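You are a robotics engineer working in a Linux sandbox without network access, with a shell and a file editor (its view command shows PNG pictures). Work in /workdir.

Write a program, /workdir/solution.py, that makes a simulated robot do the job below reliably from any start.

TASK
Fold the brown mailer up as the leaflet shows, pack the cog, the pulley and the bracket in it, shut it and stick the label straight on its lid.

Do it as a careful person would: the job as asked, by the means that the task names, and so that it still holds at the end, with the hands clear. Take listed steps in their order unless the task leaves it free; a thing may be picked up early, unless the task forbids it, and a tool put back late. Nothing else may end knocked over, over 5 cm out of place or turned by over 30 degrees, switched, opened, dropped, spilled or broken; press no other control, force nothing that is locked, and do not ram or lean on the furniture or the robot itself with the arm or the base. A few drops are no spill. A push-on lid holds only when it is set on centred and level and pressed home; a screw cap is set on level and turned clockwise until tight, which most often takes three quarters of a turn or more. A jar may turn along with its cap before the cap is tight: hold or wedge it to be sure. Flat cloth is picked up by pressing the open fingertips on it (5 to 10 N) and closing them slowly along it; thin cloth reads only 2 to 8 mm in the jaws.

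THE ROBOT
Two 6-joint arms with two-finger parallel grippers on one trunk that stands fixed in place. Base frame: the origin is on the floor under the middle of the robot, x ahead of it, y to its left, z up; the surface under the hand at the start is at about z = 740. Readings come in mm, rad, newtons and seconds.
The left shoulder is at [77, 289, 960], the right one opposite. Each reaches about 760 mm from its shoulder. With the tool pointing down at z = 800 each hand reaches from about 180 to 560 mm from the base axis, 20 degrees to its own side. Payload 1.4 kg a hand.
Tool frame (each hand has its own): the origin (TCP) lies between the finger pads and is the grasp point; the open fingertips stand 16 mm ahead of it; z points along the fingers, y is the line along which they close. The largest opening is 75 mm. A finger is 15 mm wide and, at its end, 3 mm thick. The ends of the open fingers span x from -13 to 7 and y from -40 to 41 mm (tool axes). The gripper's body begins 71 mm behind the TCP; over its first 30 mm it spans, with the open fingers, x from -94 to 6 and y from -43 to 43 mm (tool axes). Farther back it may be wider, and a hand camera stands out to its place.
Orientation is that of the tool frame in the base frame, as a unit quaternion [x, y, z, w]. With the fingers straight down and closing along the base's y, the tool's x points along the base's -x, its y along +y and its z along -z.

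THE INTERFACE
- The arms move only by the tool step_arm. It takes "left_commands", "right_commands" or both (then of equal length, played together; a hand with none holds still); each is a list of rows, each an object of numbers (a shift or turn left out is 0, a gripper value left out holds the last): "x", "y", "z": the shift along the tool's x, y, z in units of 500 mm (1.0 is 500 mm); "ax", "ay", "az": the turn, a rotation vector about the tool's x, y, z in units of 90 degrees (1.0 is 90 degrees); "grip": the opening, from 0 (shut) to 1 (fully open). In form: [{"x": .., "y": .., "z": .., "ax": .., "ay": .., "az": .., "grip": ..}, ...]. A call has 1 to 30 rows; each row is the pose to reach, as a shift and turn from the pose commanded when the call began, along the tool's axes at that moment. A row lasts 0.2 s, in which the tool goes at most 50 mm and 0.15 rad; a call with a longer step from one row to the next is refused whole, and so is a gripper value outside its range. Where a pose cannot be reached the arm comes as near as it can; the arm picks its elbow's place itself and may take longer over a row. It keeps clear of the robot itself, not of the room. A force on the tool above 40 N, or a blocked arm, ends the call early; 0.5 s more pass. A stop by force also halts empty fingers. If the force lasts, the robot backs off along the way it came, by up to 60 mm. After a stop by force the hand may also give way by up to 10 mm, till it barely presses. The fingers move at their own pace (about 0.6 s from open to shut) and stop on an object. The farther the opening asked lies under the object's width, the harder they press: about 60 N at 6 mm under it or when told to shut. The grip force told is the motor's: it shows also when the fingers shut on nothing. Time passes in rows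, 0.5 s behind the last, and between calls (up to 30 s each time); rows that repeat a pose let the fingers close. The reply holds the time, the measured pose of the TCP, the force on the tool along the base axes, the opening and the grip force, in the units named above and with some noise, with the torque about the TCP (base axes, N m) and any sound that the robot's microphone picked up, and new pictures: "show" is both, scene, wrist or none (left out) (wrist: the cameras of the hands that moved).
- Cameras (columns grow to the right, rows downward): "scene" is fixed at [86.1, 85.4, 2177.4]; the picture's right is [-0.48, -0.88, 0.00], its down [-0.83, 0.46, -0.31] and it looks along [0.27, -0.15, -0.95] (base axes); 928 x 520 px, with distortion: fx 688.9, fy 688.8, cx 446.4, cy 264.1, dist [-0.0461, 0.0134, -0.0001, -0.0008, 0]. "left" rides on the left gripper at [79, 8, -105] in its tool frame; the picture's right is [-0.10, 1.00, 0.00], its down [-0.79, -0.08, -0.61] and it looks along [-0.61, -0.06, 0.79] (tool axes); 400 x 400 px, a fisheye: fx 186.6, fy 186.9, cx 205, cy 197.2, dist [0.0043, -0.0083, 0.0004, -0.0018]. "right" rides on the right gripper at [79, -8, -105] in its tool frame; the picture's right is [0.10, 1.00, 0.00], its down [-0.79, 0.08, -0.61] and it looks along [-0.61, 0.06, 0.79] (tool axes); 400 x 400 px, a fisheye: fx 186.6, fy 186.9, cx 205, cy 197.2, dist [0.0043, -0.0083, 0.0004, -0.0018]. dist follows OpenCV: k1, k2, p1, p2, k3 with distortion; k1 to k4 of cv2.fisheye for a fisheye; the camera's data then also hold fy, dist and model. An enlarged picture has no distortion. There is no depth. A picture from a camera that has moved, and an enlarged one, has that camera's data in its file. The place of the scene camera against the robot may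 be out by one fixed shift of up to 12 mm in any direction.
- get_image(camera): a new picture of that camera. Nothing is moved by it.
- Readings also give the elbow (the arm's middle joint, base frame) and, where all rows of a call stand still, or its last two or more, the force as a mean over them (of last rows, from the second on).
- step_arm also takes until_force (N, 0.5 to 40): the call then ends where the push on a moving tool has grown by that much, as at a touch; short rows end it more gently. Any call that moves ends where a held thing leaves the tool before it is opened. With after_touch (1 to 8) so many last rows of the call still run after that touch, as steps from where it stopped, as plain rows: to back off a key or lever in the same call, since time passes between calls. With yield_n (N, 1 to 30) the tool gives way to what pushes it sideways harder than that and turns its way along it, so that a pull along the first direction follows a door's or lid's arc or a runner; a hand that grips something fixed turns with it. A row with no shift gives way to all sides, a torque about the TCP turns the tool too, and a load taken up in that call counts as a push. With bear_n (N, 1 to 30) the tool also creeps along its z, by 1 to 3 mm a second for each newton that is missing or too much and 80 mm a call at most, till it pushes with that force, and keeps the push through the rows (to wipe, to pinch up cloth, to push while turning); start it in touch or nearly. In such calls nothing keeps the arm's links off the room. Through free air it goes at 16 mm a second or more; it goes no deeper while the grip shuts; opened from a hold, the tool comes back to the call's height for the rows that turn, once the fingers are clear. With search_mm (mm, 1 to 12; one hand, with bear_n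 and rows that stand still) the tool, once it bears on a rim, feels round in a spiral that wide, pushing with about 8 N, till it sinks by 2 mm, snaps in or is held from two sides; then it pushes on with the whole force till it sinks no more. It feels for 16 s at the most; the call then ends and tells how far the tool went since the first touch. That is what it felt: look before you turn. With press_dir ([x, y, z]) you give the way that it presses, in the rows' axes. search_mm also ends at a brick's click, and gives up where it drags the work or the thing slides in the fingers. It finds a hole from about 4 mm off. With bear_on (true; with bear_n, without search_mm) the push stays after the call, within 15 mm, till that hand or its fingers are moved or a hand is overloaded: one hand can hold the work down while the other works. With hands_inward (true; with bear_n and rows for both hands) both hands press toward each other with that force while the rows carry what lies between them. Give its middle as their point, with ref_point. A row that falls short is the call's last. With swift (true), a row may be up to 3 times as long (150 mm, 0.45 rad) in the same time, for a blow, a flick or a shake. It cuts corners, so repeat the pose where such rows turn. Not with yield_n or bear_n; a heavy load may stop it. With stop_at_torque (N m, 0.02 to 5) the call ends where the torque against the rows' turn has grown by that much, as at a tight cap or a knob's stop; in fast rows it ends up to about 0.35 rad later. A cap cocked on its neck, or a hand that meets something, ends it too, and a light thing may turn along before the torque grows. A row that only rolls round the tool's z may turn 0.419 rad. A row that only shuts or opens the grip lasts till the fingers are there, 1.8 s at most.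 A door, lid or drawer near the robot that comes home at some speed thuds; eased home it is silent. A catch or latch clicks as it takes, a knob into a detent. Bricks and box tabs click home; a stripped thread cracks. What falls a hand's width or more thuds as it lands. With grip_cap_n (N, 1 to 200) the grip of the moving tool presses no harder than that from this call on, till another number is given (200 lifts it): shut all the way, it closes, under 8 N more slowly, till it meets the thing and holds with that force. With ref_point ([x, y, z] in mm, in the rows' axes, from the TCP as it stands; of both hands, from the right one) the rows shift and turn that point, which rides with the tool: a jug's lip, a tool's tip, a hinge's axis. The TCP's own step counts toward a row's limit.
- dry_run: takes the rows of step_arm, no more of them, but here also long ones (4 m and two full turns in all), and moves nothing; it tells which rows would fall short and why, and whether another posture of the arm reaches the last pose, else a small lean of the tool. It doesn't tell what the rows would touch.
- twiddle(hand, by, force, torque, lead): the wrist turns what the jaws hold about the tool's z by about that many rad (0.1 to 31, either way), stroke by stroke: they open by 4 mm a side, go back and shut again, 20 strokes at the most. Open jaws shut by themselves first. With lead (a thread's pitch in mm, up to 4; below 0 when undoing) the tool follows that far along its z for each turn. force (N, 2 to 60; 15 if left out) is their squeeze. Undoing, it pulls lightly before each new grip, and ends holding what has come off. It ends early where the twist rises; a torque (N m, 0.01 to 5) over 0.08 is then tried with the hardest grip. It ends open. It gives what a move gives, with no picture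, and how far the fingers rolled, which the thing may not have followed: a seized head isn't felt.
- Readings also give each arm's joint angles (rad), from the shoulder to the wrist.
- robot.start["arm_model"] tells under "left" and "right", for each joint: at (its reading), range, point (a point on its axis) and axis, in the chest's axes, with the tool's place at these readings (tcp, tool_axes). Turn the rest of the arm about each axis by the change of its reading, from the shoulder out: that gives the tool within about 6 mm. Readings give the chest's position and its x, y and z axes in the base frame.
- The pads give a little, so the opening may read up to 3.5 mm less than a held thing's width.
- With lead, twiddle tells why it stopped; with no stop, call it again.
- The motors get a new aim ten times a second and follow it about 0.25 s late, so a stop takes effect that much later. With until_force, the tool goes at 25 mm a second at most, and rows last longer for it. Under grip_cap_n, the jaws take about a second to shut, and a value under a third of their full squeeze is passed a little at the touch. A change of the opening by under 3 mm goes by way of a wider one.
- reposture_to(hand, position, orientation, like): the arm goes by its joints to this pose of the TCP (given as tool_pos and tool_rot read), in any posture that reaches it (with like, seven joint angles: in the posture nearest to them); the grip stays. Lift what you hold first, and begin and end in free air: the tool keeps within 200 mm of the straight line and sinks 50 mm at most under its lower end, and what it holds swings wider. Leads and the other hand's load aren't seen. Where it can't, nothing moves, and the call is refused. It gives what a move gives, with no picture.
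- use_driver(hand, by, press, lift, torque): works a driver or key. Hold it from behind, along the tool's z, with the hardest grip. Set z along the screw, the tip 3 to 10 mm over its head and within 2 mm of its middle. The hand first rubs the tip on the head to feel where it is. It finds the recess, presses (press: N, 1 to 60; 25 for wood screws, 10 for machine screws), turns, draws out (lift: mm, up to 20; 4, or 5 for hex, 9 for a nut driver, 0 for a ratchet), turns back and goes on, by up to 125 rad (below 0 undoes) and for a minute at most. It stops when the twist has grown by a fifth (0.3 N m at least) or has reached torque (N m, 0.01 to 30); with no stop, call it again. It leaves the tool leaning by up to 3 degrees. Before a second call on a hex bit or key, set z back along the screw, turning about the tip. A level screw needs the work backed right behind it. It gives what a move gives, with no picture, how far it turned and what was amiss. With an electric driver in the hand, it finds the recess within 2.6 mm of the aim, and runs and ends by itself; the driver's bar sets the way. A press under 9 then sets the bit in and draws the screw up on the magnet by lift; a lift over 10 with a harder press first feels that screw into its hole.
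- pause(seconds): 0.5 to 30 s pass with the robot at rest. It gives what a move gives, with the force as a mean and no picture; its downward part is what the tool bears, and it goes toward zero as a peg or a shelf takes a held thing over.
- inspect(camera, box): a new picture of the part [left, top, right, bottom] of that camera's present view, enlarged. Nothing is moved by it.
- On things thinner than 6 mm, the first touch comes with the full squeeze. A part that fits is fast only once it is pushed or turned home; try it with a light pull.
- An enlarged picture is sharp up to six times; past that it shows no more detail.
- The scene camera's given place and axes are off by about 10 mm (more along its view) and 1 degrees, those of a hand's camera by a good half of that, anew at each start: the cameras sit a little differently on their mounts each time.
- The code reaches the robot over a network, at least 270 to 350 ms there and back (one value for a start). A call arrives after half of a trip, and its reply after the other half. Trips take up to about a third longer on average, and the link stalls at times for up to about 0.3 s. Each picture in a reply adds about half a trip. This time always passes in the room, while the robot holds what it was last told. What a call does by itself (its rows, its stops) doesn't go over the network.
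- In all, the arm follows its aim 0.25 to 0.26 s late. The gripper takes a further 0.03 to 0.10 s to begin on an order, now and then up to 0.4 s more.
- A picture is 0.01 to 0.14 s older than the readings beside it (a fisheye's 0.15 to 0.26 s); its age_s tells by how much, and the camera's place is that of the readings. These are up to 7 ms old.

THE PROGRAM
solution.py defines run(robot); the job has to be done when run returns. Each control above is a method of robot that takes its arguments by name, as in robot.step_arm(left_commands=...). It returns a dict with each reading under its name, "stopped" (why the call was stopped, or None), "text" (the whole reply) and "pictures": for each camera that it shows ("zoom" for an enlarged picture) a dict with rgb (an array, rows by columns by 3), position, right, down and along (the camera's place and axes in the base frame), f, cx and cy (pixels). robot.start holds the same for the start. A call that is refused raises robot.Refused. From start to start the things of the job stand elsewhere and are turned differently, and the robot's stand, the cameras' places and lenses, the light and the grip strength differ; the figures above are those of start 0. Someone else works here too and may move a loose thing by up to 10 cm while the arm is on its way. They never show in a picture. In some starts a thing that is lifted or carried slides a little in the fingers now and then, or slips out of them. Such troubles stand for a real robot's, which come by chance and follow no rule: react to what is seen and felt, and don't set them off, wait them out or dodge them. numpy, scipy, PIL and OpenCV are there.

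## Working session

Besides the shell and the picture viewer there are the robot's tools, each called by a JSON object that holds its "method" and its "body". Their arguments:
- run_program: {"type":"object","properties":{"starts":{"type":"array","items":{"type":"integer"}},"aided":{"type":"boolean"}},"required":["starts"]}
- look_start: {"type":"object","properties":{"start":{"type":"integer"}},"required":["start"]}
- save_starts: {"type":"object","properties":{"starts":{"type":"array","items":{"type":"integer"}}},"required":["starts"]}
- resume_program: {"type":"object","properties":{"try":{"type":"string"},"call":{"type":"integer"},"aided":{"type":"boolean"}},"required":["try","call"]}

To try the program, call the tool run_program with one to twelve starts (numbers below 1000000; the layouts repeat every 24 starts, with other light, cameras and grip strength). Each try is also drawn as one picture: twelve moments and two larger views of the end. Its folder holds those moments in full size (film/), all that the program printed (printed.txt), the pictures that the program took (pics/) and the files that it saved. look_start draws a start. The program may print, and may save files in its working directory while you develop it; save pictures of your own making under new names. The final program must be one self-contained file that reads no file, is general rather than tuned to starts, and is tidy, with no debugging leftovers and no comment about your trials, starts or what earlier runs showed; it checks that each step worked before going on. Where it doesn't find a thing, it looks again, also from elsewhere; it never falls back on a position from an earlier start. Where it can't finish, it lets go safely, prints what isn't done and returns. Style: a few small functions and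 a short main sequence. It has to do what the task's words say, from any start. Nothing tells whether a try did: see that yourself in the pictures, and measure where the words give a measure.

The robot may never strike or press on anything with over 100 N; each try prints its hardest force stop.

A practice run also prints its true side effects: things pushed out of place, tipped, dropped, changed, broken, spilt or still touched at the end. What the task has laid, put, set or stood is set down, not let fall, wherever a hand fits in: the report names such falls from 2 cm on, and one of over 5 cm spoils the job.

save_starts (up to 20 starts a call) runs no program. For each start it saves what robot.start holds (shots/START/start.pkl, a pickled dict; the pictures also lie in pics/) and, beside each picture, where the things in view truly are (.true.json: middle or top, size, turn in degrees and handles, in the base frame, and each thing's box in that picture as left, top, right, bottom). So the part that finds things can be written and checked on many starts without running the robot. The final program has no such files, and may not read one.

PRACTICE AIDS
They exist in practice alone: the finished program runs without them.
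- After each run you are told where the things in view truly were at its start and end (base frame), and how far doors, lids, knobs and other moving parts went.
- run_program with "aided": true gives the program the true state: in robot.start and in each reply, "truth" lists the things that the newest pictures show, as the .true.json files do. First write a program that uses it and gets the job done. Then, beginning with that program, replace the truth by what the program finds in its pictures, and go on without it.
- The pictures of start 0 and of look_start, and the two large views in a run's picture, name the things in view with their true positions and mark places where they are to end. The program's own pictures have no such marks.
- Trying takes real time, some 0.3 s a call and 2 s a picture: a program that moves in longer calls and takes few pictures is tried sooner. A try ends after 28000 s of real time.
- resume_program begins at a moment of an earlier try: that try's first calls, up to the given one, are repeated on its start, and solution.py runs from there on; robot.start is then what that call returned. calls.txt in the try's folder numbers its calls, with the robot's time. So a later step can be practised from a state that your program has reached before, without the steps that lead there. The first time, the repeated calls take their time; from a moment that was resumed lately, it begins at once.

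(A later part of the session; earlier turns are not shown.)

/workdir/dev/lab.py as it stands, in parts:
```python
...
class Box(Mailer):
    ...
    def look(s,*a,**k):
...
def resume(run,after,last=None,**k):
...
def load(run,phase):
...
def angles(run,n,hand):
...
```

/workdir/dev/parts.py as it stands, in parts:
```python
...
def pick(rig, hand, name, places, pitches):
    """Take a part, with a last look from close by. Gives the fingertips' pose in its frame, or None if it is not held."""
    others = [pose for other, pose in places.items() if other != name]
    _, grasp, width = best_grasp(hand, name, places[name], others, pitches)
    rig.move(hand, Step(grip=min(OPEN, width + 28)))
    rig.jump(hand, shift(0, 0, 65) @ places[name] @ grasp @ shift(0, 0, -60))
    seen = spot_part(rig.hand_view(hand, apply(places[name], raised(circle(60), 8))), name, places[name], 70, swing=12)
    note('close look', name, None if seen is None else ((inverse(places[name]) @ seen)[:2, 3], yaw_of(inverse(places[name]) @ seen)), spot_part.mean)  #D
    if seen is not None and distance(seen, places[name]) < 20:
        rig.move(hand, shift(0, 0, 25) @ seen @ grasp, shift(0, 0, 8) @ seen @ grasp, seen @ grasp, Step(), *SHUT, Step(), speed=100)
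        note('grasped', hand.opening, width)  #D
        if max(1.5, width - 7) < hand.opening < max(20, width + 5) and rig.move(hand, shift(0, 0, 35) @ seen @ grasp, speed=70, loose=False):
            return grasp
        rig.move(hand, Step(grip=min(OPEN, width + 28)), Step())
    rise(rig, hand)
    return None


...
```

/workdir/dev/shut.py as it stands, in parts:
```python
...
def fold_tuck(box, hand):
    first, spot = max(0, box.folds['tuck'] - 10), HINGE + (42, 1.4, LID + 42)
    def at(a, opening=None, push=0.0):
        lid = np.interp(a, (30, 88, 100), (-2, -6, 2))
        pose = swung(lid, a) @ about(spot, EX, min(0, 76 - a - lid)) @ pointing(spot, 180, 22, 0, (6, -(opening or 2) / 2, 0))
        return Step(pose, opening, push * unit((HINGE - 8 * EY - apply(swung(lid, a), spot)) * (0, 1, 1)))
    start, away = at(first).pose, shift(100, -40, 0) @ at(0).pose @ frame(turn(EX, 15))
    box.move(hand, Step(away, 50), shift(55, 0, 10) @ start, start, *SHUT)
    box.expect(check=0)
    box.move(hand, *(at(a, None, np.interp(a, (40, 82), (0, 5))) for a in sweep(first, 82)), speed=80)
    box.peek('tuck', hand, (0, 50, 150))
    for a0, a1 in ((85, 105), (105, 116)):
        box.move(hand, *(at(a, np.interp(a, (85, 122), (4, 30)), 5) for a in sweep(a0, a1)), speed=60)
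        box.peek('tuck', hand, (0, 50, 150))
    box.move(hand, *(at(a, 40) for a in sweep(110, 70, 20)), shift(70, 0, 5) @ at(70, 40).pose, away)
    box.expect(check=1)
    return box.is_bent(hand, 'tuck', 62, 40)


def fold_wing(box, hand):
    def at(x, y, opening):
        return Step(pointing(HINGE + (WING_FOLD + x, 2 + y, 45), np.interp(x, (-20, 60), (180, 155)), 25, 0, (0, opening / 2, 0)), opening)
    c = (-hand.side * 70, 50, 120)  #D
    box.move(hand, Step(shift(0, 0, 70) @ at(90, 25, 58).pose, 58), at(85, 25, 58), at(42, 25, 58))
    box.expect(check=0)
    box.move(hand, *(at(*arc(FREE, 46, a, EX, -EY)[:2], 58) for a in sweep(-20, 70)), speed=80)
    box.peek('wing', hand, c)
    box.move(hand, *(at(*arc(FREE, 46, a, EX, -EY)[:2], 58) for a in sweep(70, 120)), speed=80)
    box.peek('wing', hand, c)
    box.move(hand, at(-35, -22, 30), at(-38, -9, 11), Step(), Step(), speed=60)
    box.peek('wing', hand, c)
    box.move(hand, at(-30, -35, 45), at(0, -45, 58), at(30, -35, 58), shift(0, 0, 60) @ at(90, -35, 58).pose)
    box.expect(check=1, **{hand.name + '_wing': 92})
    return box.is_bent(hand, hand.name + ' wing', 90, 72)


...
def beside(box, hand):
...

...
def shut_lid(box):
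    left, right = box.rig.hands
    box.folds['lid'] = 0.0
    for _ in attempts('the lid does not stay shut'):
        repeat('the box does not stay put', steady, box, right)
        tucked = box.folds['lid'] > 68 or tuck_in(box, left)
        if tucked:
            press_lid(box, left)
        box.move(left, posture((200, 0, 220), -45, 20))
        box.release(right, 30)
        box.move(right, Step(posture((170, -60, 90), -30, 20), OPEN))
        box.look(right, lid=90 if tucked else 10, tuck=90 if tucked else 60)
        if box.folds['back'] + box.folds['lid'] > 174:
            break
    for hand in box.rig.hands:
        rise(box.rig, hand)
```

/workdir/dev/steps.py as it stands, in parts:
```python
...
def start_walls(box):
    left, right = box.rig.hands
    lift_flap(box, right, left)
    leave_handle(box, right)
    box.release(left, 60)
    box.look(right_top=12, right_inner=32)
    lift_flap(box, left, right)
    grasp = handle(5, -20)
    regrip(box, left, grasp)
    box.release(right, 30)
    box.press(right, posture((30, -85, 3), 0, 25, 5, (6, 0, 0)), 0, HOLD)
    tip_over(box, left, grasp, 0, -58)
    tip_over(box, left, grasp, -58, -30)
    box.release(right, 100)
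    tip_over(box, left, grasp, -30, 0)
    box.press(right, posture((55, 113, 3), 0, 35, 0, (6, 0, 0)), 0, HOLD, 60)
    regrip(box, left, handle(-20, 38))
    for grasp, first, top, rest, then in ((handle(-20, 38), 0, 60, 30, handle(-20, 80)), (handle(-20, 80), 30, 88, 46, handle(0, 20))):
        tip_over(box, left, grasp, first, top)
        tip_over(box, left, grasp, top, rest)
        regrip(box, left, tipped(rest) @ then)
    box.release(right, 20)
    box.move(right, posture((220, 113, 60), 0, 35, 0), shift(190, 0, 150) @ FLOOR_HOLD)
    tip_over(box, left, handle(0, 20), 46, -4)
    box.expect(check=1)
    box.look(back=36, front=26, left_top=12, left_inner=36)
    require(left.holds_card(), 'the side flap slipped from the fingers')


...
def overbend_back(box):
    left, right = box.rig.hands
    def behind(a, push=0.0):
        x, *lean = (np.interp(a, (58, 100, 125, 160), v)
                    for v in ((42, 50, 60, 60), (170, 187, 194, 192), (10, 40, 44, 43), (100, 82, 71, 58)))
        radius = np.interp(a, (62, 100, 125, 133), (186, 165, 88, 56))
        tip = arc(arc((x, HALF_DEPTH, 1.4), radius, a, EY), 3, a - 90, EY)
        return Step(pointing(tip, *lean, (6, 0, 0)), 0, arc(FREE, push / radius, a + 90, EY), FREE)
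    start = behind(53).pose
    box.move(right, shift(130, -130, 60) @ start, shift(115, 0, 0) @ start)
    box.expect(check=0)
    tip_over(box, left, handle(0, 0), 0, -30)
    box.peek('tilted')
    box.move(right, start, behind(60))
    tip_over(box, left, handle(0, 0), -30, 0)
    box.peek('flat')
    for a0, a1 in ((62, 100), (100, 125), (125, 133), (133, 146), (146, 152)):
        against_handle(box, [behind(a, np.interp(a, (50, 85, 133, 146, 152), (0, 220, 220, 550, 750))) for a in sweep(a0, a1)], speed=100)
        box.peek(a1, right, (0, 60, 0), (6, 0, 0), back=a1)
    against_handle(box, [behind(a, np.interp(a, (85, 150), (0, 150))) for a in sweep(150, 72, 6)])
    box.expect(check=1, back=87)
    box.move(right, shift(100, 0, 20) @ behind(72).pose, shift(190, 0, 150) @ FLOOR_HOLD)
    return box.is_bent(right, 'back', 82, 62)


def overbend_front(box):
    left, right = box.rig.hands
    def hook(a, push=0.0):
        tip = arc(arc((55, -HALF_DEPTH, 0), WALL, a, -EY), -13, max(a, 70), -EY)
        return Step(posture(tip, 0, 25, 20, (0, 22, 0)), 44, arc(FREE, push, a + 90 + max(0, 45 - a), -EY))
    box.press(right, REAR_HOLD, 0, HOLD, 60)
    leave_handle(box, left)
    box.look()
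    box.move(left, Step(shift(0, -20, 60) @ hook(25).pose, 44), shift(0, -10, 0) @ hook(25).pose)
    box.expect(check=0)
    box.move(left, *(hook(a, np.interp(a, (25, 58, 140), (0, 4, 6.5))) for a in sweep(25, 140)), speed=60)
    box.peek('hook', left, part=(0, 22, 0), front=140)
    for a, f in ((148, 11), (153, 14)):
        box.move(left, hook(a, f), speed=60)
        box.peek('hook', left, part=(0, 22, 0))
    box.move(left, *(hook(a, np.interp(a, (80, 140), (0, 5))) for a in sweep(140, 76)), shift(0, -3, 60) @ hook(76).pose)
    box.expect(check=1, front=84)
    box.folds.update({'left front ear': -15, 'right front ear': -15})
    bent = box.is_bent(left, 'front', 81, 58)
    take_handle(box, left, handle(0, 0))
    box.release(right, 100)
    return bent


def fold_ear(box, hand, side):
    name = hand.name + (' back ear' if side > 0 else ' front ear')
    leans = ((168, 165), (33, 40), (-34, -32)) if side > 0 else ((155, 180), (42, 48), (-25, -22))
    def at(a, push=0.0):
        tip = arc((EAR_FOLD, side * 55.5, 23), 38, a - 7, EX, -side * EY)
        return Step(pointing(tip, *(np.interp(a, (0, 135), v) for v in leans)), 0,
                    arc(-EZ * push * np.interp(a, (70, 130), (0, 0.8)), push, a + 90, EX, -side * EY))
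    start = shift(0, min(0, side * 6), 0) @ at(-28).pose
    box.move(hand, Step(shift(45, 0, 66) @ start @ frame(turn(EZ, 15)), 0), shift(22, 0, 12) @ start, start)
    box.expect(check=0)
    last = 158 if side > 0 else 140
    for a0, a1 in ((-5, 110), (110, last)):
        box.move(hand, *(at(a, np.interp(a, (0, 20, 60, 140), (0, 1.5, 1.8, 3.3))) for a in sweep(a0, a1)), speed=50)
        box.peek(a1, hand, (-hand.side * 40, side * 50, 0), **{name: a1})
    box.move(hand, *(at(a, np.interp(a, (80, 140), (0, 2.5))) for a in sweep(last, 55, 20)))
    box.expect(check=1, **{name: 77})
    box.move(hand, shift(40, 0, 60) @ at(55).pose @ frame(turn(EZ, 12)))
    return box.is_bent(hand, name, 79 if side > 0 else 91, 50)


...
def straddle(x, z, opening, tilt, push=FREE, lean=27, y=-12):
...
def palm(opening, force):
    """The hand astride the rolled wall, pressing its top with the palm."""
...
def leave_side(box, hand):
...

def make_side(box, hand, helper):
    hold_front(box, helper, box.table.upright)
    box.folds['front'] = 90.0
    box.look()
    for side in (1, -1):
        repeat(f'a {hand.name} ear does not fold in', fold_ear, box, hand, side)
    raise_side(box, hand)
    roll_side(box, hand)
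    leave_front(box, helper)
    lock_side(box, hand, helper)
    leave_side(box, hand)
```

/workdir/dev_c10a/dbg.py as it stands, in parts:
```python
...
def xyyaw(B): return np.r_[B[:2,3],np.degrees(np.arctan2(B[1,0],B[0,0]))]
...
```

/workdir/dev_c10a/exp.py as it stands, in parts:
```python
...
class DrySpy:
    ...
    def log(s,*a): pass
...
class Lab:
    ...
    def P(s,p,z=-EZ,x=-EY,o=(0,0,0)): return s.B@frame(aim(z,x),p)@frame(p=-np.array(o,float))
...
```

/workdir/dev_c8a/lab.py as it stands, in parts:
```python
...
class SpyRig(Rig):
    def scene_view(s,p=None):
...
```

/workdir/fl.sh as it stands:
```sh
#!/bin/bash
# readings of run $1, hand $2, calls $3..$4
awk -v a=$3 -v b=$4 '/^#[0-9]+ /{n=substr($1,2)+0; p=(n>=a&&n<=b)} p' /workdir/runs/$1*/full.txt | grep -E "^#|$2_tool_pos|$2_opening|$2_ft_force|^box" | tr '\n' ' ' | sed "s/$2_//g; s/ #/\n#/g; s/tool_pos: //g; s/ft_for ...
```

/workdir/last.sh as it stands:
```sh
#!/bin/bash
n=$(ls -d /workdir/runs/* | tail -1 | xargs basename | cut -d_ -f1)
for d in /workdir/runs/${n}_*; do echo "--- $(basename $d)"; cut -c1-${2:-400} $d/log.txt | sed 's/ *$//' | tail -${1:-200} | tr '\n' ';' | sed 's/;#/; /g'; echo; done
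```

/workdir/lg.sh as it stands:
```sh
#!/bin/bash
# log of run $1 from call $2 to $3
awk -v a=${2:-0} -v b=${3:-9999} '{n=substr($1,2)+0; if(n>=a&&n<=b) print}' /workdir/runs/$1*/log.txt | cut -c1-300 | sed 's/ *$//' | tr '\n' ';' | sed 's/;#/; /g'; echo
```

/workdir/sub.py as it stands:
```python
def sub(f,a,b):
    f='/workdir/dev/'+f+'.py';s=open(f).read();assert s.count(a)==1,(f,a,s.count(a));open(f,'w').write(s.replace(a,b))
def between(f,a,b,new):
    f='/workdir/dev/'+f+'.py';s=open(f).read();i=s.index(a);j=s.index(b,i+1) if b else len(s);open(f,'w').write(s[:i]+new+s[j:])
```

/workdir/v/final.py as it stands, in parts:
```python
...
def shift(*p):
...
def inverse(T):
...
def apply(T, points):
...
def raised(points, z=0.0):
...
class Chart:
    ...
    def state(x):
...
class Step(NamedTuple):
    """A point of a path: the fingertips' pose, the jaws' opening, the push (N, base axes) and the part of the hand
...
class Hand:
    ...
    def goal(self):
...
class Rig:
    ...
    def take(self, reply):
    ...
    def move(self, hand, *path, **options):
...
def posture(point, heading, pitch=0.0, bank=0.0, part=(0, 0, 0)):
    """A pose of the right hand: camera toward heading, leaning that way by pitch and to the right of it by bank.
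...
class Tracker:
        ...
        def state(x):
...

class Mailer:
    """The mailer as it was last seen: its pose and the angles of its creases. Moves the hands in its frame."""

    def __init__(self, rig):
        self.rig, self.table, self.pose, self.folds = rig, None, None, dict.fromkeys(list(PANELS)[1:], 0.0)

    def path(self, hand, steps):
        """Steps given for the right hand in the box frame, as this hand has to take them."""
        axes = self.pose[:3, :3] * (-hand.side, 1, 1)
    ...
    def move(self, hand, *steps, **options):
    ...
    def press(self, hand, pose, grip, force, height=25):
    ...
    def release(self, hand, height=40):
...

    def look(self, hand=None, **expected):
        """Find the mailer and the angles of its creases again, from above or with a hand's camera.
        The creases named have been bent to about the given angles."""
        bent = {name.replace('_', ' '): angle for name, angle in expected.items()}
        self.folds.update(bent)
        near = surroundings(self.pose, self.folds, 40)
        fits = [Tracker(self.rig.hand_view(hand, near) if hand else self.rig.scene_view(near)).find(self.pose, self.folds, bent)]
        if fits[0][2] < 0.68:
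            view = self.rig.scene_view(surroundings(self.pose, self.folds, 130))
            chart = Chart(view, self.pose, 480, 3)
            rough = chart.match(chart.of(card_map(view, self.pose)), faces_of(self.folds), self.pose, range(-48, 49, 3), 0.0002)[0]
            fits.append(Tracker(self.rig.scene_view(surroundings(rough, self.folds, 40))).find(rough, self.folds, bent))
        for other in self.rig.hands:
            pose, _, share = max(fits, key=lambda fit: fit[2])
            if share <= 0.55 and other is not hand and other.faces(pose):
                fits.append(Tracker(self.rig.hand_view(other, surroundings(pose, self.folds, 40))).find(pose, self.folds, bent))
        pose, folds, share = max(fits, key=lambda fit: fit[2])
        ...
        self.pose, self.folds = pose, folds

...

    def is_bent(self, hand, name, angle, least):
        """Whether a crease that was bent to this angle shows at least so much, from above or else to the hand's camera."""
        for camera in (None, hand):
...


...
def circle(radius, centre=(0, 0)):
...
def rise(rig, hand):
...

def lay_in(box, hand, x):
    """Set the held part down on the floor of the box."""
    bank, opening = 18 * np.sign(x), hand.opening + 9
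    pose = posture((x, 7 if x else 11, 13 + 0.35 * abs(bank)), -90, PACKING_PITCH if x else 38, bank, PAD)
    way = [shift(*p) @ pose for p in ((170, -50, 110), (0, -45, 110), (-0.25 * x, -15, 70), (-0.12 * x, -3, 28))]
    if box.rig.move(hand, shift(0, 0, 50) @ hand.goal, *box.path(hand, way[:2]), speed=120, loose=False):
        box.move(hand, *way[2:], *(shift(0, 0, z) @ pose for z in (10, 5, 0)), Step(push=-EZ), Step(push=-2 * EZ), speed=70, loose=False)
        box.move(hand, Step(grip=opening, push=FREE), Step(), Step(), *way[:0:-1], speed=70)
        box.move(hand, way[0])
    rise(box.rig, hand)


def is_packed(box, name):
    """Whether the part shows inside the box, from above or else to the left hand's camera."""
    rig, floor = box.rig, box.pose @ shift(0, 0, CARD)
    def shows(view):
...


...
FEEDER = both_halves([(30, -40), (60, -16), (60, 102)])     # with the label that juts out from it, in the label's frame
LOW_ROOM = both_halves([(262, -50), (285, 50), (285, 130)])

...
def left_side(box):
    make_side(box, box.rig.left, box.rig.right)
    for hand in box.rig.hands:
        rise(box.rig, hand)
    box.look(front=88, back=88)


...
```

```bash
cd /workdir; cat > solution.py <<'E'
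import sys; sys.path.insert(0,'/workdir/dev')
from lab import *
def again(box):
    left,hand=box.rig.hands;S=box.S
    def say(t): S.log(t,S.state(),hand.opening,hand.force)
    beside(box,hand);box.look()
    box.move(hand,straddle(180,160,30,0,FREE,20,-60),straddle(75,100,30,0,FREE,35,-20))
    box.move(hand,straddle(75,30,30,0,FREE,38,8),palm(24,0),palm(24,6),speed=50);say('on')
    for o,f in ((24,14),(24,20),(24,25),(14,20),(10,20),(14,20)):
        box.move(hand,palm(o,f),Step(),Step(),speed=40);say((o,f))
    box.move(hand,palm(14,6),speed=80)
    leave_side(box,hand);say('left')
    box.look()
    pose=posture((86,0,71),0,-15,0,(-3,0,0))
    box.move(hand,Step(shift(60,-30,50)@posture((86,0,71),-40,0),0),shift(0,-15,20)@pose)
    for f in (0,5,10,15,20):
        box.move(hand,Step(shift(0,-15,0)@pose,None,-f*EZ),Step(),speed=40);say(f)
    box.rig.scene_view(apply(box.pose,raised(circle(150))))
    box.release(hand);say('off')
    for i in range(2): box.rig.take(S.pause(seconds=20));say('wait')
run=resume('091_start62','left_side',extra=again)
E
```

```text
(no output)
```

{"method": "resume_program", "body": {"try": "091_start62", "call": 378, "aided": true}}

```text
start 62: the program ran to its end; ended at 802 s after 24 calls; force stops 0; side effects: none; picture: runs/092_start62/film.png
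truly, at the start (base frame, mm): brown mailer middle [342.0, 29.0, 741.0], turned -108.0 degrees; cog middle [511.0, 156.0, 748.0], turned -55.0 degrees; brown mailer inside top [346.0, 28.0, 743.0], turned -108.0 degrees; pulley middle [432.0, 298.0, 748.0], turned 138.0 degrees; bracket middle [541.0, 264.0, 748.0], turned -125.0 degrees; label middle [510.0, -414.0, 815.0], turned -96.0 degrees; brown mailer right front ear middle [227.0, -51.0, 741.0], turned to -0.0 degrees (shut 90.0, open 0.0); brown mailer right outer wall middle [302.0, -92.0, 741.0], turned to -0.0 degrees (shut 90.0, open 0.0); brown mailer right wall top middle [290.0, -127.0, 741.0], turned to -0.0 degrees (shut 90.0, open 0.0); brown mailer right inner wall middle [279.0, -162.0, 741.0], turned to -0.0 degrees (shut 90.0, open 0.0); brown mailer front wall middle [262.0, 56.0, 741.0], turned to 0.0 degrees (shut 90.0, open 0.0); brown mailer right back ear middle [387.0, -104.0, 741.0], turned to 0.0 degrees (shut 90.0, open 0.0); brown mailer back wall middle [424.0, 2.0, 741.0], turned to -0.0 degrees (shut 90.0, open 0.0); brown mailer right lid wing middle [469.0, -126.0, 741.0], turned to 0.0 degrees (shut 90.0, open 0.0); brown mailer left front ear middle [298.0, 163.0, 741.0], turned to -0.0 degrees (shut 90.0, open 0.0); brown mailer left outer wall middle [383.0, 150.0, 741.0], turned to -0.0 degrees (shut 90.0, open 0.0)
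truly, at the end (base frame, mm): brown mailer middle [408.0, 13.0, 741.0], turned -93.0 degrees; cog middle [496.0, 410.0, 748.0], turned -26.0 degrees; brown mailer inside top [412.0, 13.0, 743.0], turned -93.0 degrees; pulley middle [415.0, 374.0, 748.0], turned 150.0 degrees; bracket middle [618.0, 341.0, 748.0], turned -87.0 degrees; label middle [510.0, -414.0, 815.0], turned -96.0 degrees; brown mailer right wall top middle [403.0, -77.0, 810.0], turned to 90.1 degrees (shut 90.0, open 0.0); brown mailer right lid wing middle [455.0, -96.0, 859.0], turned to -0.5 degrees (shut 90.0, open 0.0); brown mailer right front ear middle [375.0, -75.0, 774.0], turned to 89.5 degrees (shut 90.0, open 0.0); brown mailer right inner wall middle [404.0, -73.0, 776.0], turned to 89.3 degrees (shut 90.0, open 0.0); brown mailer right outer wall middle [403.0, -80.0, 776.0], turned to 89.6 degrees (shut 90.0, open 0.0); brown mailer lid middle [460.0, 10.0, 859.0], turned to -1.2 degrees (shut 90.0, open 0.0); brown mailer right back ear middle [432.0, -78.0, 774.0], turned to 89.5 degrees (shut 90.0, open 0.0); brown mailer front wall middle [357.0, 16.0, 775.0], turned to 90.1 degrees (shut 90.0, open 0.0); brown mailer tuck flap middle [462.0, 10.0, 940.0], turned to 0.3 degrees (shut 90.0, open 0.0); brown mailer back wall middle [459.0, 10.0, 776.0], turned to 90.1 degrees (shut 90.0, open 0.0)
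truly, parts that move: brown mailer right front ear turns from 90 (shut) to 0 (open) degrees: -0 at the start, -30.9 to 172 on the way, 89.5 at the end; brown mailer right outer wall turns from 90 (shut) to 0 (open) degrees: -0 at the start, -0.1 to 90.4 on the way, 89.6 at the end; brown mailer right wall top turns from 90 (shut) to 0 (open) degrees: -0 at the start, -0 to 91.3 on the way, 90.1 at the end; brown mailer right inner wall turns from 90 (shut) to 0 (open) degrees: -0 at the start, -0 to 109.1 on the way, 89.3 at the end; brown mailer front wall turns from 90 (shut) to 0 (open) degrees: 0 at the start, 0 to 148.4 on the way, 90.1 at the end; brown mailer right back ear turns from 90 (shut) to 0 (open) degrees: 0 at the start, -17.3 to 149.3 on the way, 89.5 at the end; brown mailer back wall turns from 90 (shut) to 0 (open) degrees: -0 at the start, -0.3 to 145.2 on the way, 90.1 at the end; brown mailer right lid wing turns from 90 (shut) to 0 (open) degrees: 0 at the start, -0.6 to 0.7 on the way, -0.5 at the end
```

```bash
cd /workdir; ./last.sh | sed -E 's/ (LBE|LFE|LO|RBE|RFE|LW|RW|tuck|lid|LI|LT)=-?[0-9]+//g'
```

```text
--- 092_start62
#380 again  ERR (2.1 -0.8 0.1) !RI-14; 382 on box[397, 27, 741] -93 t0 back=90 front=90 RI=99 RO=90 RT=80 24.5 [-2.6 -1.2  9.4]; 383 (24, 14) box[397, 27, 741] -93 t0 back=90 front=90 RI=90 RO=90 RT=90 24.5 [-0.7  -0.74 16.13]; 384 (24, 20) box[397, 27, 741] -93 t0 back=90 front=90 RI=90 RO=90 RT=90 24.5 [-1.38 -0.91 21.64]; 385 (24, 25) box[398, 27, 741] -94 t0 back=90 front=90 RI=90 RO=90 RT=90 24.5 [-1.69 -1.   26.  ]; 386 (14, 20) box[398, 28, 741] -94 t0 back=90 front=90 RI=89 RO=90 RT=91 15.1 [ 0.19 -0.04 18.25]; 387 (10, 20) box[404, 26, 742] -98 t0 back=90 front=90 RI=89 RO=90 RT=91 11.2 [-0.39  0.   17.87];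 388 (14, 20) box[404, 26, 743] -98 t1 back=90 front=90 RI=88 RO=90 RT=91 14.0 [-0.87 -0.22 18.3 ]; 391 left box[404, 24, 741] -97 t0 back=90 front=90 RI=88 RO=90 RT=91 29.9 [-0.5  0.  -0.7]; 392 again RI=88 RT=91 X=404 Y=24 yaw=-97 ERR (1.7 -0.8 -0.1); 393 the right forearm leant on something, up to 4 N; 394 the right forearm leant on something, up to 10 N; 394 0 box[406, 28, 755] -96 t8 back=90 front=90 RI=88 RO=90 RT=91 0.0 [ 0.3 -0.1  2.5]; 395 the right forearm leant on something, up to 11 N; 395 5 box[406, 30, 757] -96 t9 back=90 front=90 RI=88 RO=90 RT=91 0.0 [ 0.2 -0.5  2.9]; 396 the right forearm leant on something, up to 12 N; 396 10 box[404, 32, 760] -97 t10 back=90 front=90 RI=88 RO=90 RT=91 0.0 [-0.3 -1.2  2.7]; 397 the right forearm leant on something, up to 13 N; 397 15 box[406, 29, 746] -96 t5 back=90 front=90 RI=89 RO=90 RT=90 0.0 [-1.4 -0.2  0.9]; 398 20 box[406, 29, 745] -96 t4 back=90 front=90 RI=89 RO=90 RT=90 0.0 [ 3.3  3.1 -0.5]; 400 off box[408, 13, 741] -93 t0 back=90 front=90 RI=89 RO=90 RT=90 0.0 [ 1.1  0.7 -0.7]; 401 wait box[408, 13, 741] -93 t0 back=90 front=90 RI=89 RO=90 RT=90 0.0 [ 0.29  0.25 -0.34]; 402 wait box[408, 13, 741] -93 t0 back=90 front=90 RI=89 RO=90 RT=90 0.0 [ 0.31  0.32 -0.23]; 402 == again;
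```

```bash
cd /workdir; python - <<'E'
from sub import *
sub('steps','def make_side(','''def seat_side(box, hand):
    """Bear once more on a locked wall, which goes fully down only when the box is square."""
    box.move(hand, straddle(180, 160, 30, 0, FREE, 20, -60), straddle(75, 100, 30, 0, FREE, 35, -20))
    box.move(hand, straddle(75, 30, 30, 0, FREE, 38, 8), palm(24, 0), palm(24, 20), Step(), Step(), speed=50)
    leave_side(box, hand)


def make_side(''')
sub('main','''    make_side(box, box.rig.left, box.rig.right)
''','''    make_side(box, box.rig.left, box.rig.right)
    box.look(front=88, back=88)
    seat_side(box, box.rig.right)
''')
sub('main','''        rise(box.rig, hand)
    box.look(front=88, back=88)
''','''        rise(box.rig, hand)
''')
E
f() { sed -E 's/ (LBE|LFE|LO|RBE|RFE|RO|RI|RT|LI|LT)=-?[0-9]+//g'; }; ./fl.sh 091_start63 left 456 464 300 | f; ./fl.sh 091_start63 right 453 456 300 | f; ./lg.sh 091_start62 450 468; ./fl.sh 091_start62 left 457 463 300 | f
```

```text
#457 {12} [516.1, 211.7, 873.9] F [1.8, 1.0, -0.3] o 58.1 box[419, 61, 741] -90 t0 back=87 front=85 LW=-1 RW=90
#458 {11} [466.6, 191.6, 876.0] F [-1.2, 0.6, 0.3] o 58.0 box[419, 60, 745] -90 t3 front=88 LW=29 RW=90
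#459 {7} [484.7, 154.8, 875.1] F [3.2, 5.5, 1.6] o 57.8 box[418, 56, 744] -91 t3 front=89 LW=23 RW=91
#460 {7} [472.7, 125.2, 870.8] F [0.2, 0.8, -1.1] o 10.6 box[417, 55, 744] -90 t3 front=89 LW=19 lid=3
#461 {9} [454.6, 263.8, 931.8] F [0.6, -1.2, -0.3] o 58.2 box[411, 59, 745] -88 t4 back=91 front=90 LW=18 lid=2 RW=89
#453 {10} [360.8, 11.1, 804.5] F [-1.5, -0.4, -0.6] o 2.5 box[420, 63, 742] -90 t0 back=87 front=85 RW=90
#454 {5} [360.8, 10.4, 804.3] F [0.5, -0.1, -0.7] o 2.5 box[420, 62, 742] -90 t0 back=87 front=85 RW=90
#455 {2} [359.5, 8.0, 802.7] F [-1.7, 1.8, 3.2] o 2.5 box[419, 61, 741] -90 t0 back=87 front=85 RW=90
#452 fold_wing LI=87 LT=92 RT=79 RW=88 lid=-0 ERR (1.1 -1.6 -0.3); 459 fold_flaps RI=101 front=85 tuck=58 ERR (1.6 -1.9 -0) !RT+19 !RI-16; 465 fold_wing LW=88 X=399 Y=24 back=88 ERR (2.1 -2 -0.3) !RT+19 !RI-16; 468 fold_flaps tuck=50 ERR (1.6 -2 0) !RT+18 !RI-20; 468 == fold_flaps;
#457 {'right_commands': 5} [327.8, 196.2, 909.5] F [0.6, -0.1, 0.4] o 25.6 box[398, 25, 742] -90 t0 back=87 front=85 RW=88
#458 {'right_commands': 2} [327.8, 196.2, 909.5] F [1.2, 0.3, 0.0] o 25.6 box[398, 25, 742] -90 t0 back=87 front=85 RW=88
#460 {12} [498.7, 173.8, 861.9] F [0.1, 0.7, 0.8] o 58.3 box[398, 25, 741] -90 t0 back=87 front=85 LW=-1 RW=88
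#461 {11} [443.4, 151.9, 863.1] F [1.0, 3.0, 0.1] o 58.3 box[398, 25, 743] -90 t2 front=87 LW=56 RW=88
#462 {7} [443.9, 105.3, 861.4] F [-0.7, 1.6, -0.5] o 58.3 box[398, 25, 743] -90 t1 front=87 LW=124 lid=2
#463 {7} [451.5, 92.9, 861.0] F [-1.7, 2.5, -0.3] o 11.5 box[399, 24, 742] -91 t0 front=85 LW=165 lid=-1 
```

```bash
cd /workdir; ls runs/091_start63/state*; ./lg.sh 091_start63 190 215; ./lg.sh 091_start62 190 206;  ./fl.sh 091_start62 right 457 458 100; cat > t60.py <<'E'
import sys; sys.path.insert(0,'/workdir/dev')
from lab import *
for run,ns,lk in (('091_start63',(457,458,459,460),456),('091_start62',(460,461,462,463),459)):
    box,_=load(run,'pack');h=box.rig.left;P=pickle.load(open(f'runs/{run}/look{lk}.pkl','rb'));print(xyyaw(P[5]),xyyaw(P[3]),{k:round(P[6][k]) for k in('back','lid','left wing')})
    for n in ns:
        angles(run,n,h);T=inverse(P[3])@h.pose;print(n,apply(T,[(0,-h.opening/2,0),(0,h.opening/2,0)]).round().tolist(),T[:3,2],h.q)
E
python t60.py
```

```text
runs/091_start63/state212_lay_out.pkl
runs/091_start63/state263_crease_walls.pkl
runs/091_start63/state291_raise_walls.pkl
runs/091_start63/state331_right_side.pkl
runs/091_start63/state374_left_side.pkl
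runs/091_start63/state429_pack.pkl
runs/091_start63/state467_fold_flaps.pkl
runs/091_start63/state53_survey.pkl
#208 calibrated (12 12) 1.1 4.05; 208 G (-15 4.2 0.3); 212 == lay_out; 215 crease_walls;
#202 calibrated (12 12) 0.94 2.91; 202 G (4.5 2 -0.1); 206 == lay_out;
#457 {5} [344.4, -37.2, 797.9] F [0.0, 0.1, 0.5] o 2.5 box[398, 25, 742] -90 t0 back=87 front=85 LT=
#458 {2} [343.9, -38.0, 797.0] F [0.0, 0.8, 6.7] o 2.5 box[398, 25, 742] -90 t0 back=87 front=85 LT=
[402.9   65.44 -89.47] [403.96  65.37 -89.8 ] {'back': 87, 'lid': 0, 'left wing': -2}
457 [[-123.0, 78.0, 114.0], [-143.0, 132.0, 113.0]] [ 0.85  0.31 -0.42] [-0.1   0.57  1.84  0.17  0.46 -1.01]
458 [[-107.0, 25.0, 114.0], [-120.0, 81.0, 118.0]] [ 0.87  0.22 -0.44] [-0.06  0.44  2.01  0.25  0.45 -1.2 ]
459 [[-76.0, 40.0, 112.0], [-78.0, 97.0, 118.0]] [ 0.89  0.08 -0.46] [ 0.03  0.58  1.77  0.5   0.45 -1.4 ]
460 [[-48.0, 50.0, 111.0], [-48.0, 61.0, 111.0]] [ 0.9   0.02 -0.44] [ 0.1   0.6   1.76  0.48  0.43 -1.3 ]
[401.01  25.38 -89.99] [402.88  26.94 -89.97] {'back': 87, 'lid': 0, 'left wing': -1}
460 [[-122.0, 77.0, 114.0], [-141.0, 132.0, 114.0]] [ 0.85  0.3  -0.42] [-0.    0.55  1.91  0.1   0.52 -0.85]
461 [[-103.0, 20.0, 113.0], [-116.0, 76.0, 116.0]] [ 0.87  0.21 -0.44] [ 0.05  0.42  2.09  0.12  0.5  -0.98]
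462 [[-61.0, 16.0, 111.0], [-62.0, 74.0, 111.0]] [ 0.9   0.01 -0.44] [ 0.16  0.56  1.84  0.42  0.46 -1.16]
463 [[-49.0, 47.0, 111.0], [-49.0, 58.0, 111.0]] [ 0.9   0.01 -0.43] [ 0.18  0.59  1.81  0.38  0.46 -1.1 ]
```

```bash
cd /workdir; f() { sed -E 's/ (LBE|LFE|LO|RBE|RFE|RO|RI|RT|LI|LT|LW|RW|back|front|lid|tuck)=-?[0-9]+//g; s/reposture_to \{[^}]*\}/jump/'; }; ./fl.sh 091_start65 left 384 396 900 | f; awk '/^#[0-9]+ /{n=substr($1,2)+0} n>=384&&n<=393&&/^time/{printf "%d:%s ",n,$2}' runs/091_start65/full.txt; echo; g() { sed -E 's/ (LBE|LFE|RBE|RFE|RO|RI|RT|LW|RW|tuck)=-?[0-9]+//g'; }; ./fl.sh 091_start34 left 236 244 300 | g; echo;  ./fl.sh 091_start60 left 249 258 300 | g; grep -h "table" runs/091_*/log.txt | tr '\n' ';'
```

```text
#384 jump [601.7, 305.8, 876.3] F [-1.5, 0.6, -0.6] o 71.2 box[400, 101, 741] -94 t0
#385 pause {'seconds': 0.5} [601.6, 311.6, 876.4] F [-1.3, 0.5, 0.6] o 71.2 box[400, 101, 741] -94 t0
#386 pause {'seconds': 0.5} [601.6, 311.7, 876.4] F [-0.3, 0.3, 1.0] o 71.2 box[400, 101, 741] -94 t0
#388 {15} [638.0, 318.3, 758.7] F [0.3, 0.4, 0.6] o 41.3 box[400, 101, 741] -94 t0
#389 {3} [638.8, 316.0, 794.8] F [3.5, 0.1, -2.2] o 41.3 box[400, 101, 741] -94 t0
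#390 {24} [351.2, 56.0, 877.3] F [-0.5, 1.7, 0.5] o 41.3 box[375, -114, 741] -60 t0
#391 {14} [392.7, 54.1, 762.8] F [-0.2, 0.2, 0.2] o 41.3 box[375, -115, 741] -60 t0
#392 {17} [353.3, 52.6, 880.4] F [2.8, -0.6, 0.3] o 50.6 box[373, -117, 741] -58 t0
#393 {6} [360.1, 226.1, 880.9] F [1.0, -1.0, 1.5] o 50.6 box[373, -117, 741] -58 t0
#394 {2} [359.2, 225.1, 885.2] F [0.9, 0.8, 0.2] o 50.6 box[373, -117, 741] -58 t0
#395 jump [204.5, 556.1, 1000.6] F [-2.1, -1.3, -1.1] o 50.6 box[373, -117, 741] -58 t0 
384:730.8 385:732.1 386:733.4 388:738.5 389:740.0 390:745.6 391:749.3 392:753.6 393:755.7 
#236 {'right_commands': 7} [460.9, 241.6, 801.2] F [-1.7, -0.8, 0.1] o 2.2 box[429, 34, 742] -95 t0 LI=38 LT=14
#237 {'right_commands': 11} [461.1, 241.7, 801.1] F [-1.5, -0.7, 1.0] o 2.2 box[430, 34, 742] -95 t0 LI=38 LT=14
#238 {13} [427.9, 242.7, 783.7] F [-0.6, -0.2, -0.2] o 2.0 box[430, 34, 742] -95 t0 LI=35 LO=1 LT=14
#239 {15} [497.3, 237.3, 849.0] F [-5.1, 0.4, 1.5] o 2.2 box[450, 33, 795] -95 t52 back=41 LI=25 LO=10 LT=12 lid=11
#240 {10} [460.5, 240.3, 824.0] F [2.1, -0.1, -1.1] o 2.0 box[437, 34, 771] -95 t30 back=27 LI=35 LT=14 lid=3
#241 {12} [451.8, 234.8, 809.0] F [-1.1, 1.9, 1.2] o 2.5 box[432, 29, 765] -93 t27 back=26 LI=37 LT=15 lid=1
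#242 {13} [517.5, 233.5, 825.0] F [-5.4, 2.0, 0.7] o 2.2 box[473, 28, 811] -94 t79 back=63 LI=33 LO=3 LT=15 lid=16
#243 {12} [484.8, 234.1, 835.1] F [3.6, -0.2, 0.8] o 2.2 box[441, 28, 784] -92 t43 back=37 LI=44 LO=-8 LT=14 lid=6
#244 {15} [496.8, 240.1, 821.9] F [0.1, -1.0, 0.8] o 0.0 box[433, 28, 768] -92 t29 back=28 LI=32 LT=13 lid=2 

#249 {'right_commands': 11} [382.5, 207.4, 811.4] F [-0.2, 0.3, 0.0] o 2.2 box[406, 0, 767] -88 t29 front=29 LI=36 LT=14
#250 {9} [411.8, 208.3, 789.6] F [-6.2, 0.2, 1.5] o 2.2 box[413, 0, 742] -88 t0 front=26 LI=36 LT=14
#251 {'right_commands': 7} [412.1, 208.2, 789.5] F [-1.6, 0.1, 0.0] o 2.2 box[414, 0, 742] -88 t0 LI=36 LT=14
#252 {'right_commands': 10} [412.2, 208.2, 789.5] F [-1.7, 0.4, 0.4] o 2.2 box[413, 0, 742] -88 t0 LI=36 LT=14
#253 {15} [376.8, 203.1, 782.6] F [0.9, -0.9, 0.9] o 1.9 box[413, 0, 742] -88 t0 LI=36 LT=14
#254 {15} [453.0, 206.4, 835.2] F [-2.5, -0.5, 0.8] o 1.9 box[438, 2, 786] -88 t59 back=58 LI=34 LO=2 LT=14 lid=1
#255 {9} [409.7, 204.8, 819.4] F [3.1, 0.9, -1.0] o 1.9 box[420, 1, 767] -88 t30 back=29 LI=35 LO=1 LT=14 lid=1
#256 {12} [399.6, 198.8, 813.5] F [-1.7, 3.3, 2.8] o 2.2 box[418, -1, 765] -87 t26 back=26 LI=37 LT=15 lid=1
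#257 {13} [487.4, 202.0, 830.0] F [-5.5, 1.9, -1.1] o 2.2 box[458, 0, 794] -87 t84 back=83 LI=35 LO=3 LT=15 lid=1
#258 {11} [422.3, 198.3, 829.9] F [0.6, 0.2, 0.5] o 2.2 box[426, -2, 777] -86 t43 back=43 LI=35 LO=2 LT=15 lid=1 
#53 table 296 604 (395 35) (405 100);#53 table 336 572 (435 95) (410 125);#57 table 332 604 (435 25) (410 25);#54 table 232 612 (375 25) (405 25);#56 table 248 640 (375 110) (425 125);#60 table 200 640 (375 30) (405 75);#53 table 252 544 (375 25) (405 35);#54 table 220 624 (375 25) (405 25);#53 table 248 616 (375 25) (405 25);#53 table 276 640 (375 25) (405 65);#56 table 284 640 (385 25) (405 80);#54 table 244 620 (375 25) (405 100);
```

```bash
cd /workdir; for d in runs/091_*; do echo -n "${d:14}: "; grep -hE "close look|grasped|aside|STOP|refused|extra|packed\? .* None|on lid|leant|OOR|thud" $d/log.txt | grep -v "left the tool" | sed -E 's/^#[0-9]+ //; s/close look //; s/grasped /g/; s/aside [a-z]+ .*/A/; s/\(\(/(/; s/\) 0\)/)/' | tr '\n' ' '; echo; done | cut -c1-520
```

```text
30: pulley (-1 1) 0.9 g36 39 A cog (0 2) 0.91 g41 43 A cog (1 3) 0.92 g41 43 bracket (2 -0) -4) 0.88 g44 44 pulley (3 2) 0.93 g36 39 (0.8 0) 1.5) 1 on lid (0 -2.4) 0.5) 0.95 
33: pulley (-6 3) 0.87 g35 39 A bracket (0 -1) 0.76 g5.8 6 A cog (-3 1) 0.88 g41 43 bracket (-4 1) -0) 0.84 g43 44 packed? bracket None 0 pulley (0 3) 0.93 g36 39 (4 -0.8) 0.5) 1 extra look 0.43 0.94 on lid None 0.55 on lid (-3.2 -4.8) -3.5) 0.97 
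34: cog (3 2) 0.9 g41 43 A bracket (-2 -1) -4) 0.88 g5.8 6 A 
48: bracket (4 -5) 4) 0.86 g5.5 6 A pulley (0 4) 0.94 g35 39 A cog (-3 3) 0.91 g41 43 bracket (-2 2) -4) 0.88 g43 44 pulley (-3 4) 0.89 g36 39 (0 0) -0) 0.99 STOP row 9 (right hand): the force on the tool passed its limit at 40 N on lid (1.6 -3.2) 3.5) 0.95 
51: bracket (4 -5) 0.88 g5.8 6 A cog (-2 2) 0.91 g41 43 A cog (-2 5) 0.91 g41 43 bracket (-1 -4) 0.91 g43 44 pulley (-3 3) 0.9 g37 39 (0.8 0) -0) 0.99 on lid (2.4 0) 0.5) 0.96 
53: bracket (-1 0) 0.84 g43 44 A cog (-2 -2) 0.89 g41 43 bracket (1 -3) 0.84 g43 44 pulley (0 -2) 0.9 g37 39 (4 -0.8) 1 on lid (-2.4 -1.6) -3.5) 0.96 
60: pulley (-3 0) 0.87 g36 39 A cog (-3 1) 0.83 g41 43 A cog (-4 1) 0.87 g41 43 bracket (1 3) -4) 0.83 g43 44 pulley (-3 4) 0.9 g35 39 (4 -0.8) 1) 0.99 on lid (0 -1.6) 0.95 
61: bracket (2 2) 8) 0.86 g43 44 A cog (-3 1) 0.87 g41 43 A pulley (1 3) 0.93 g36 39 A cog (1 3) 0.89 g42 43 bracket (2 -0) -0) 0.87 g44 44 pulley (1 6) 0.94 g36 39 (-0.8 0.8) 1 on lid (-1.6 -2.4) -0.5) 0.96 
62: pulley (-1 1) 0.92 g36 39 A bracket (-1 -5) 4) 0.84 g43 44 A cog (-1 2) 0.89 g41 43 A cog (-2 0) 0.9 g41 43 bracket (-2 -2) 0.85 g43 44 pulley (-2 0) 0.92 g36 39 (0 4) 0.5) 1 on lid (-2.4 -3.2) 0.96 
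63: bracket (3 -0) 0.85 g5.7 6 A pulley (-2 3) 0.9 g37 39 A cog (-3 0) 0.86 g41 43 bracket (-2 3) -4) 0.85 g43 44 pulley (-1 3) 0.9 g37 39 
64: bracket (1 -1) -0) 0.86 g6 6 A cog (-1 5) 0.85 g41 43 bracket (1 0) -4) 0.85 g44 44 pulley (-1 4) 0.91 g37 39 (0.8 2.4) 0.5) 1 on lid (0.8 -0.8) 3.5) 0.93 
65: bracket (3 -1) -4) 0.86 g44 44 A pulley (-2 6) 0.87 g37 39 A cog (0 3) 0.89 g41 43 extra look 0.23 0.43 extra look 0.43 0.21 
```

```bash
cd /workdir; for d in runs/091_*; do echo -n "${d:14}: "; grep -hE "^#[0-9]+ (stick_label|lay_label|shut_lid\*)" $d/log.txt | sed -E 's/^#[0-9]+ [a-z_*]+//; s/ [A-Za-z]+=-?[0-9]+//g; s/ ![LR][IT][-+][0-9]+//g; s/ +/ /g' | tr '\n' ';'; echo; done; n=$(grep "40 N" runs/091_start48/log.txt | cut -d' ' -f1 | tr -d '#'); f() { sed -E 's/ (LBE|LFE|LO|RBE|RFE|RO|RI|RT|LI|LT|LW|RW|back|front|lid|tuck)=-?[0-9]+//g; s/reposture_to \{[^}]*\}/jump/'; }; ./fl.sh 091_start48 right $((n-4)) $((n+2)) 900 | f; ./fl.sh 091_start48 left $((n-1)) $((n+1)) 900 | f; grep "label way" runs/091_*/log.txt | cut -c15-17,33- | tr '\n' ';'
```

```text
30:  !tuck+28 ; ERR (1.6 -1 0) ; !tuck+28 ; !tuck+28 ; !tuck+28 ;
33:  ; ; ; ; ERR (-2.5 2.2 0.5) ;
34: 
48:  ERR (-1.2 -2.4 0.3) !tuck+15 !lid+35 ; ; !tuck+15 ; !tuck+16 ; !tuck+16 ;
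51:  !tuck+35 ; ; !tuck+36 ; !tuck+36 ; !tuck+36 ;
53:  !tuck+14 !lid+35 ; ; !lid+14 !tuck+14 ; !tuck+14 ; ERR (4.2 -0.1 -0.1) !tuck+14 ;
60:  ; ; ; ; ;
61:  ; ; ; ; ;
62:  !tuck+30 ; ERR (0.4 -1.8 0.4) ; ERR (0.4 -1.8 0.2) !tuck+30 ; ERR (0.5 -1.9 0.1) !tuck+30 ; ERR (1.9 -2.1 0.2) !tuck+29 ;
63:  ERR (-1.3 -1.9 0.2) !LW+150 !tuck-63 ; !LW+151 !tuck-51 ; !LW+151 ;
64:  !tuck+32 0.7; ; !tuck+32 ; !tuck+32 ; !tuck+34 ;
65: 
#485 jump [354.4, -453.2, 924.7] F [1.7, -1.2, 0.3] o 43.9 box[417, 24, 741] -90 t0
#486 {2} [353.5, -453.3, 863.1] F [-0.3, 0.4, 1.3] o 43.9 box[417, 24, 741] -90 t0
#487 pause {'seconds': 0.5} [353.4, -453.1, 862.8] F [-0.6, 0.9, 0.8] o 43.9 box[417, 24, 741] -90 t0
#488 get_image {'camera': 'right'} box[417, 24, 741] -90 t0
#489 {10} [392.1, -450.0, 844.9] F [1.1, 0.1, -0.4] o 0.2 box[417, 24, 741] -90 t0
#490 {'left_commands': 1, 1} [391.1, -451.8, 843.4] F [-5.9, 0.2, 5.2] o 0.2 box[417, 24, 741] -90 t0
#491 jump [390.8, -452.1, 843.1] F [-6.2, 0.9, 7.2] o 0.2 box[417, 24, 741] -90 t0 
#488 get_image {'camera': 'right'} box[417, 24, 741] -90 t0
#489 {'right_commands': 10} [211.0, 574.8, 998.9] F [1.1, 0.4, -0.5] o 49.8 box[417, 24, 741] -90 t0
#490 {1, 'right_commands': 1} [210.6, 573.6, 1001.2] F [0.0, 0.2, 0.2] o 49.8 box[417, 24, 741] -90 t0 
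30/bel way 35 15 -90 0.65;33/bel way 35 15 -90 0.65;48/bel way 45 15 -90 0.53;51/bel way 35 45 90 0.07;53/bel way 45 -15 -90 0.4;60/bel way 35 15 -90 0.65;61/bel way 35 45 90 0.38;62/bel way 35 15 -90 0.65;64/bel way 35 15 -90 0.65;
```

```bash
cd /workdir; python - <<'E'
from sub import *
sub('steps','''    box.press(right, posture((55, 113, 3), 0, 35, 0, (6, 0, 0)), 0, HOLD, 60)
''','''    box.look(front=26)
    box.press(right, posture((55, 111, 3), 0, 35, 0, (6, 0, 0)), 0, HOLD, 60)
''')
sub('table','(285, 50), (285, 130)])','(285, 50), (285, 130), (180, 270)])')
between('parts','def lay_in','def is_packed','''def lay_in(box, hand, x):
    """Carry the held part round the open lid and set it down on the floor of the box."""
    bank, opening = 18 * np.sign(x), hand.opening + 9
    pose = posture((x, 7 if x else 11, 13 + 0.35 * abs(bank)), -90, PACKING_PITCH if x else 38, bank, PAD)
    way = [shift(*p) @ pose for p in ((235 - x, -40, 110), (0, -45, 110), (-0.25 * x, -15, 70), (-0.12 * x, -3, 28))]
    down = [shift(0, 0, z) @ pose for z in (10, 5, 0)] + [Step(push=-EZ), Step(push=-2 * EZ)]
    if box.rig.move(hand, shift(0, 0, 40) @ hand.goal, *box.path(hand, way[:1]), speed=120, loose=False):
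        box.look()
        box.move(hand, *way, *down, speed=70, loose=False)
        back = [T for T in way[::-1] if T[2, 3] > hand.goal[2, 3] - TABLE - 10]
        box.move(hand, Step(grip=opening, push=FREE), Step(), Step(), *back, speed=80)
    rise(box.rig, hand)


''')
between('fold','    def is_bent',None,'''    def is_bent(self, name, angle, least, *cameras):
        """Whether a crease that was bent to this angle shows at least so much to one of these cameras."""
        for camera in cameras:
            self.look(camera, **{name: angle})
            if self.folds[name] > least:
                return True
        return False
''')
sub('steps',"box.is_bent(right, 'back', 82, 62)","box.is_bent('back', 82, 62, ABOVE, right)")
sub('steps',"box.is_bent(left, 'front', 81, 58)","box.is_bent('front', 81, 58, ABOVE, left)")
sub('steps',"box.is_bent(hand, name, 79 if side > 0 else 91, 50)","box.is_bent(name, 79 if side > 0 else 91, 50, ABOVE, hand)")
sub('shut',"box.is_bent(hand, 'tuck', 62, 40)","box.is_bent('tuck', 62, 40, ABOVE, hand)")
sub('shut',"box.is_bent(hand, hand.name + ' wing', 90, 72)","box.is_bent(hand.name + ' wing', 90, 72, hand)")
sub('fold','class Mailer:','''ABOVE = None        # the scene camera, where a hand may be named for its camera


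class Mailer:''')
sub('fold','def look(self, hand=None,','def look(self, hand=ABOVE,')
E
cat > solution.py <<'E'
import sys; sys.path.insert(0,'/workdir/dev')
from lab import *
run=resume('091_start63','pack',last='fold_flaps',peek=('fold_flaps',))
E
```

```text
(no output)
```

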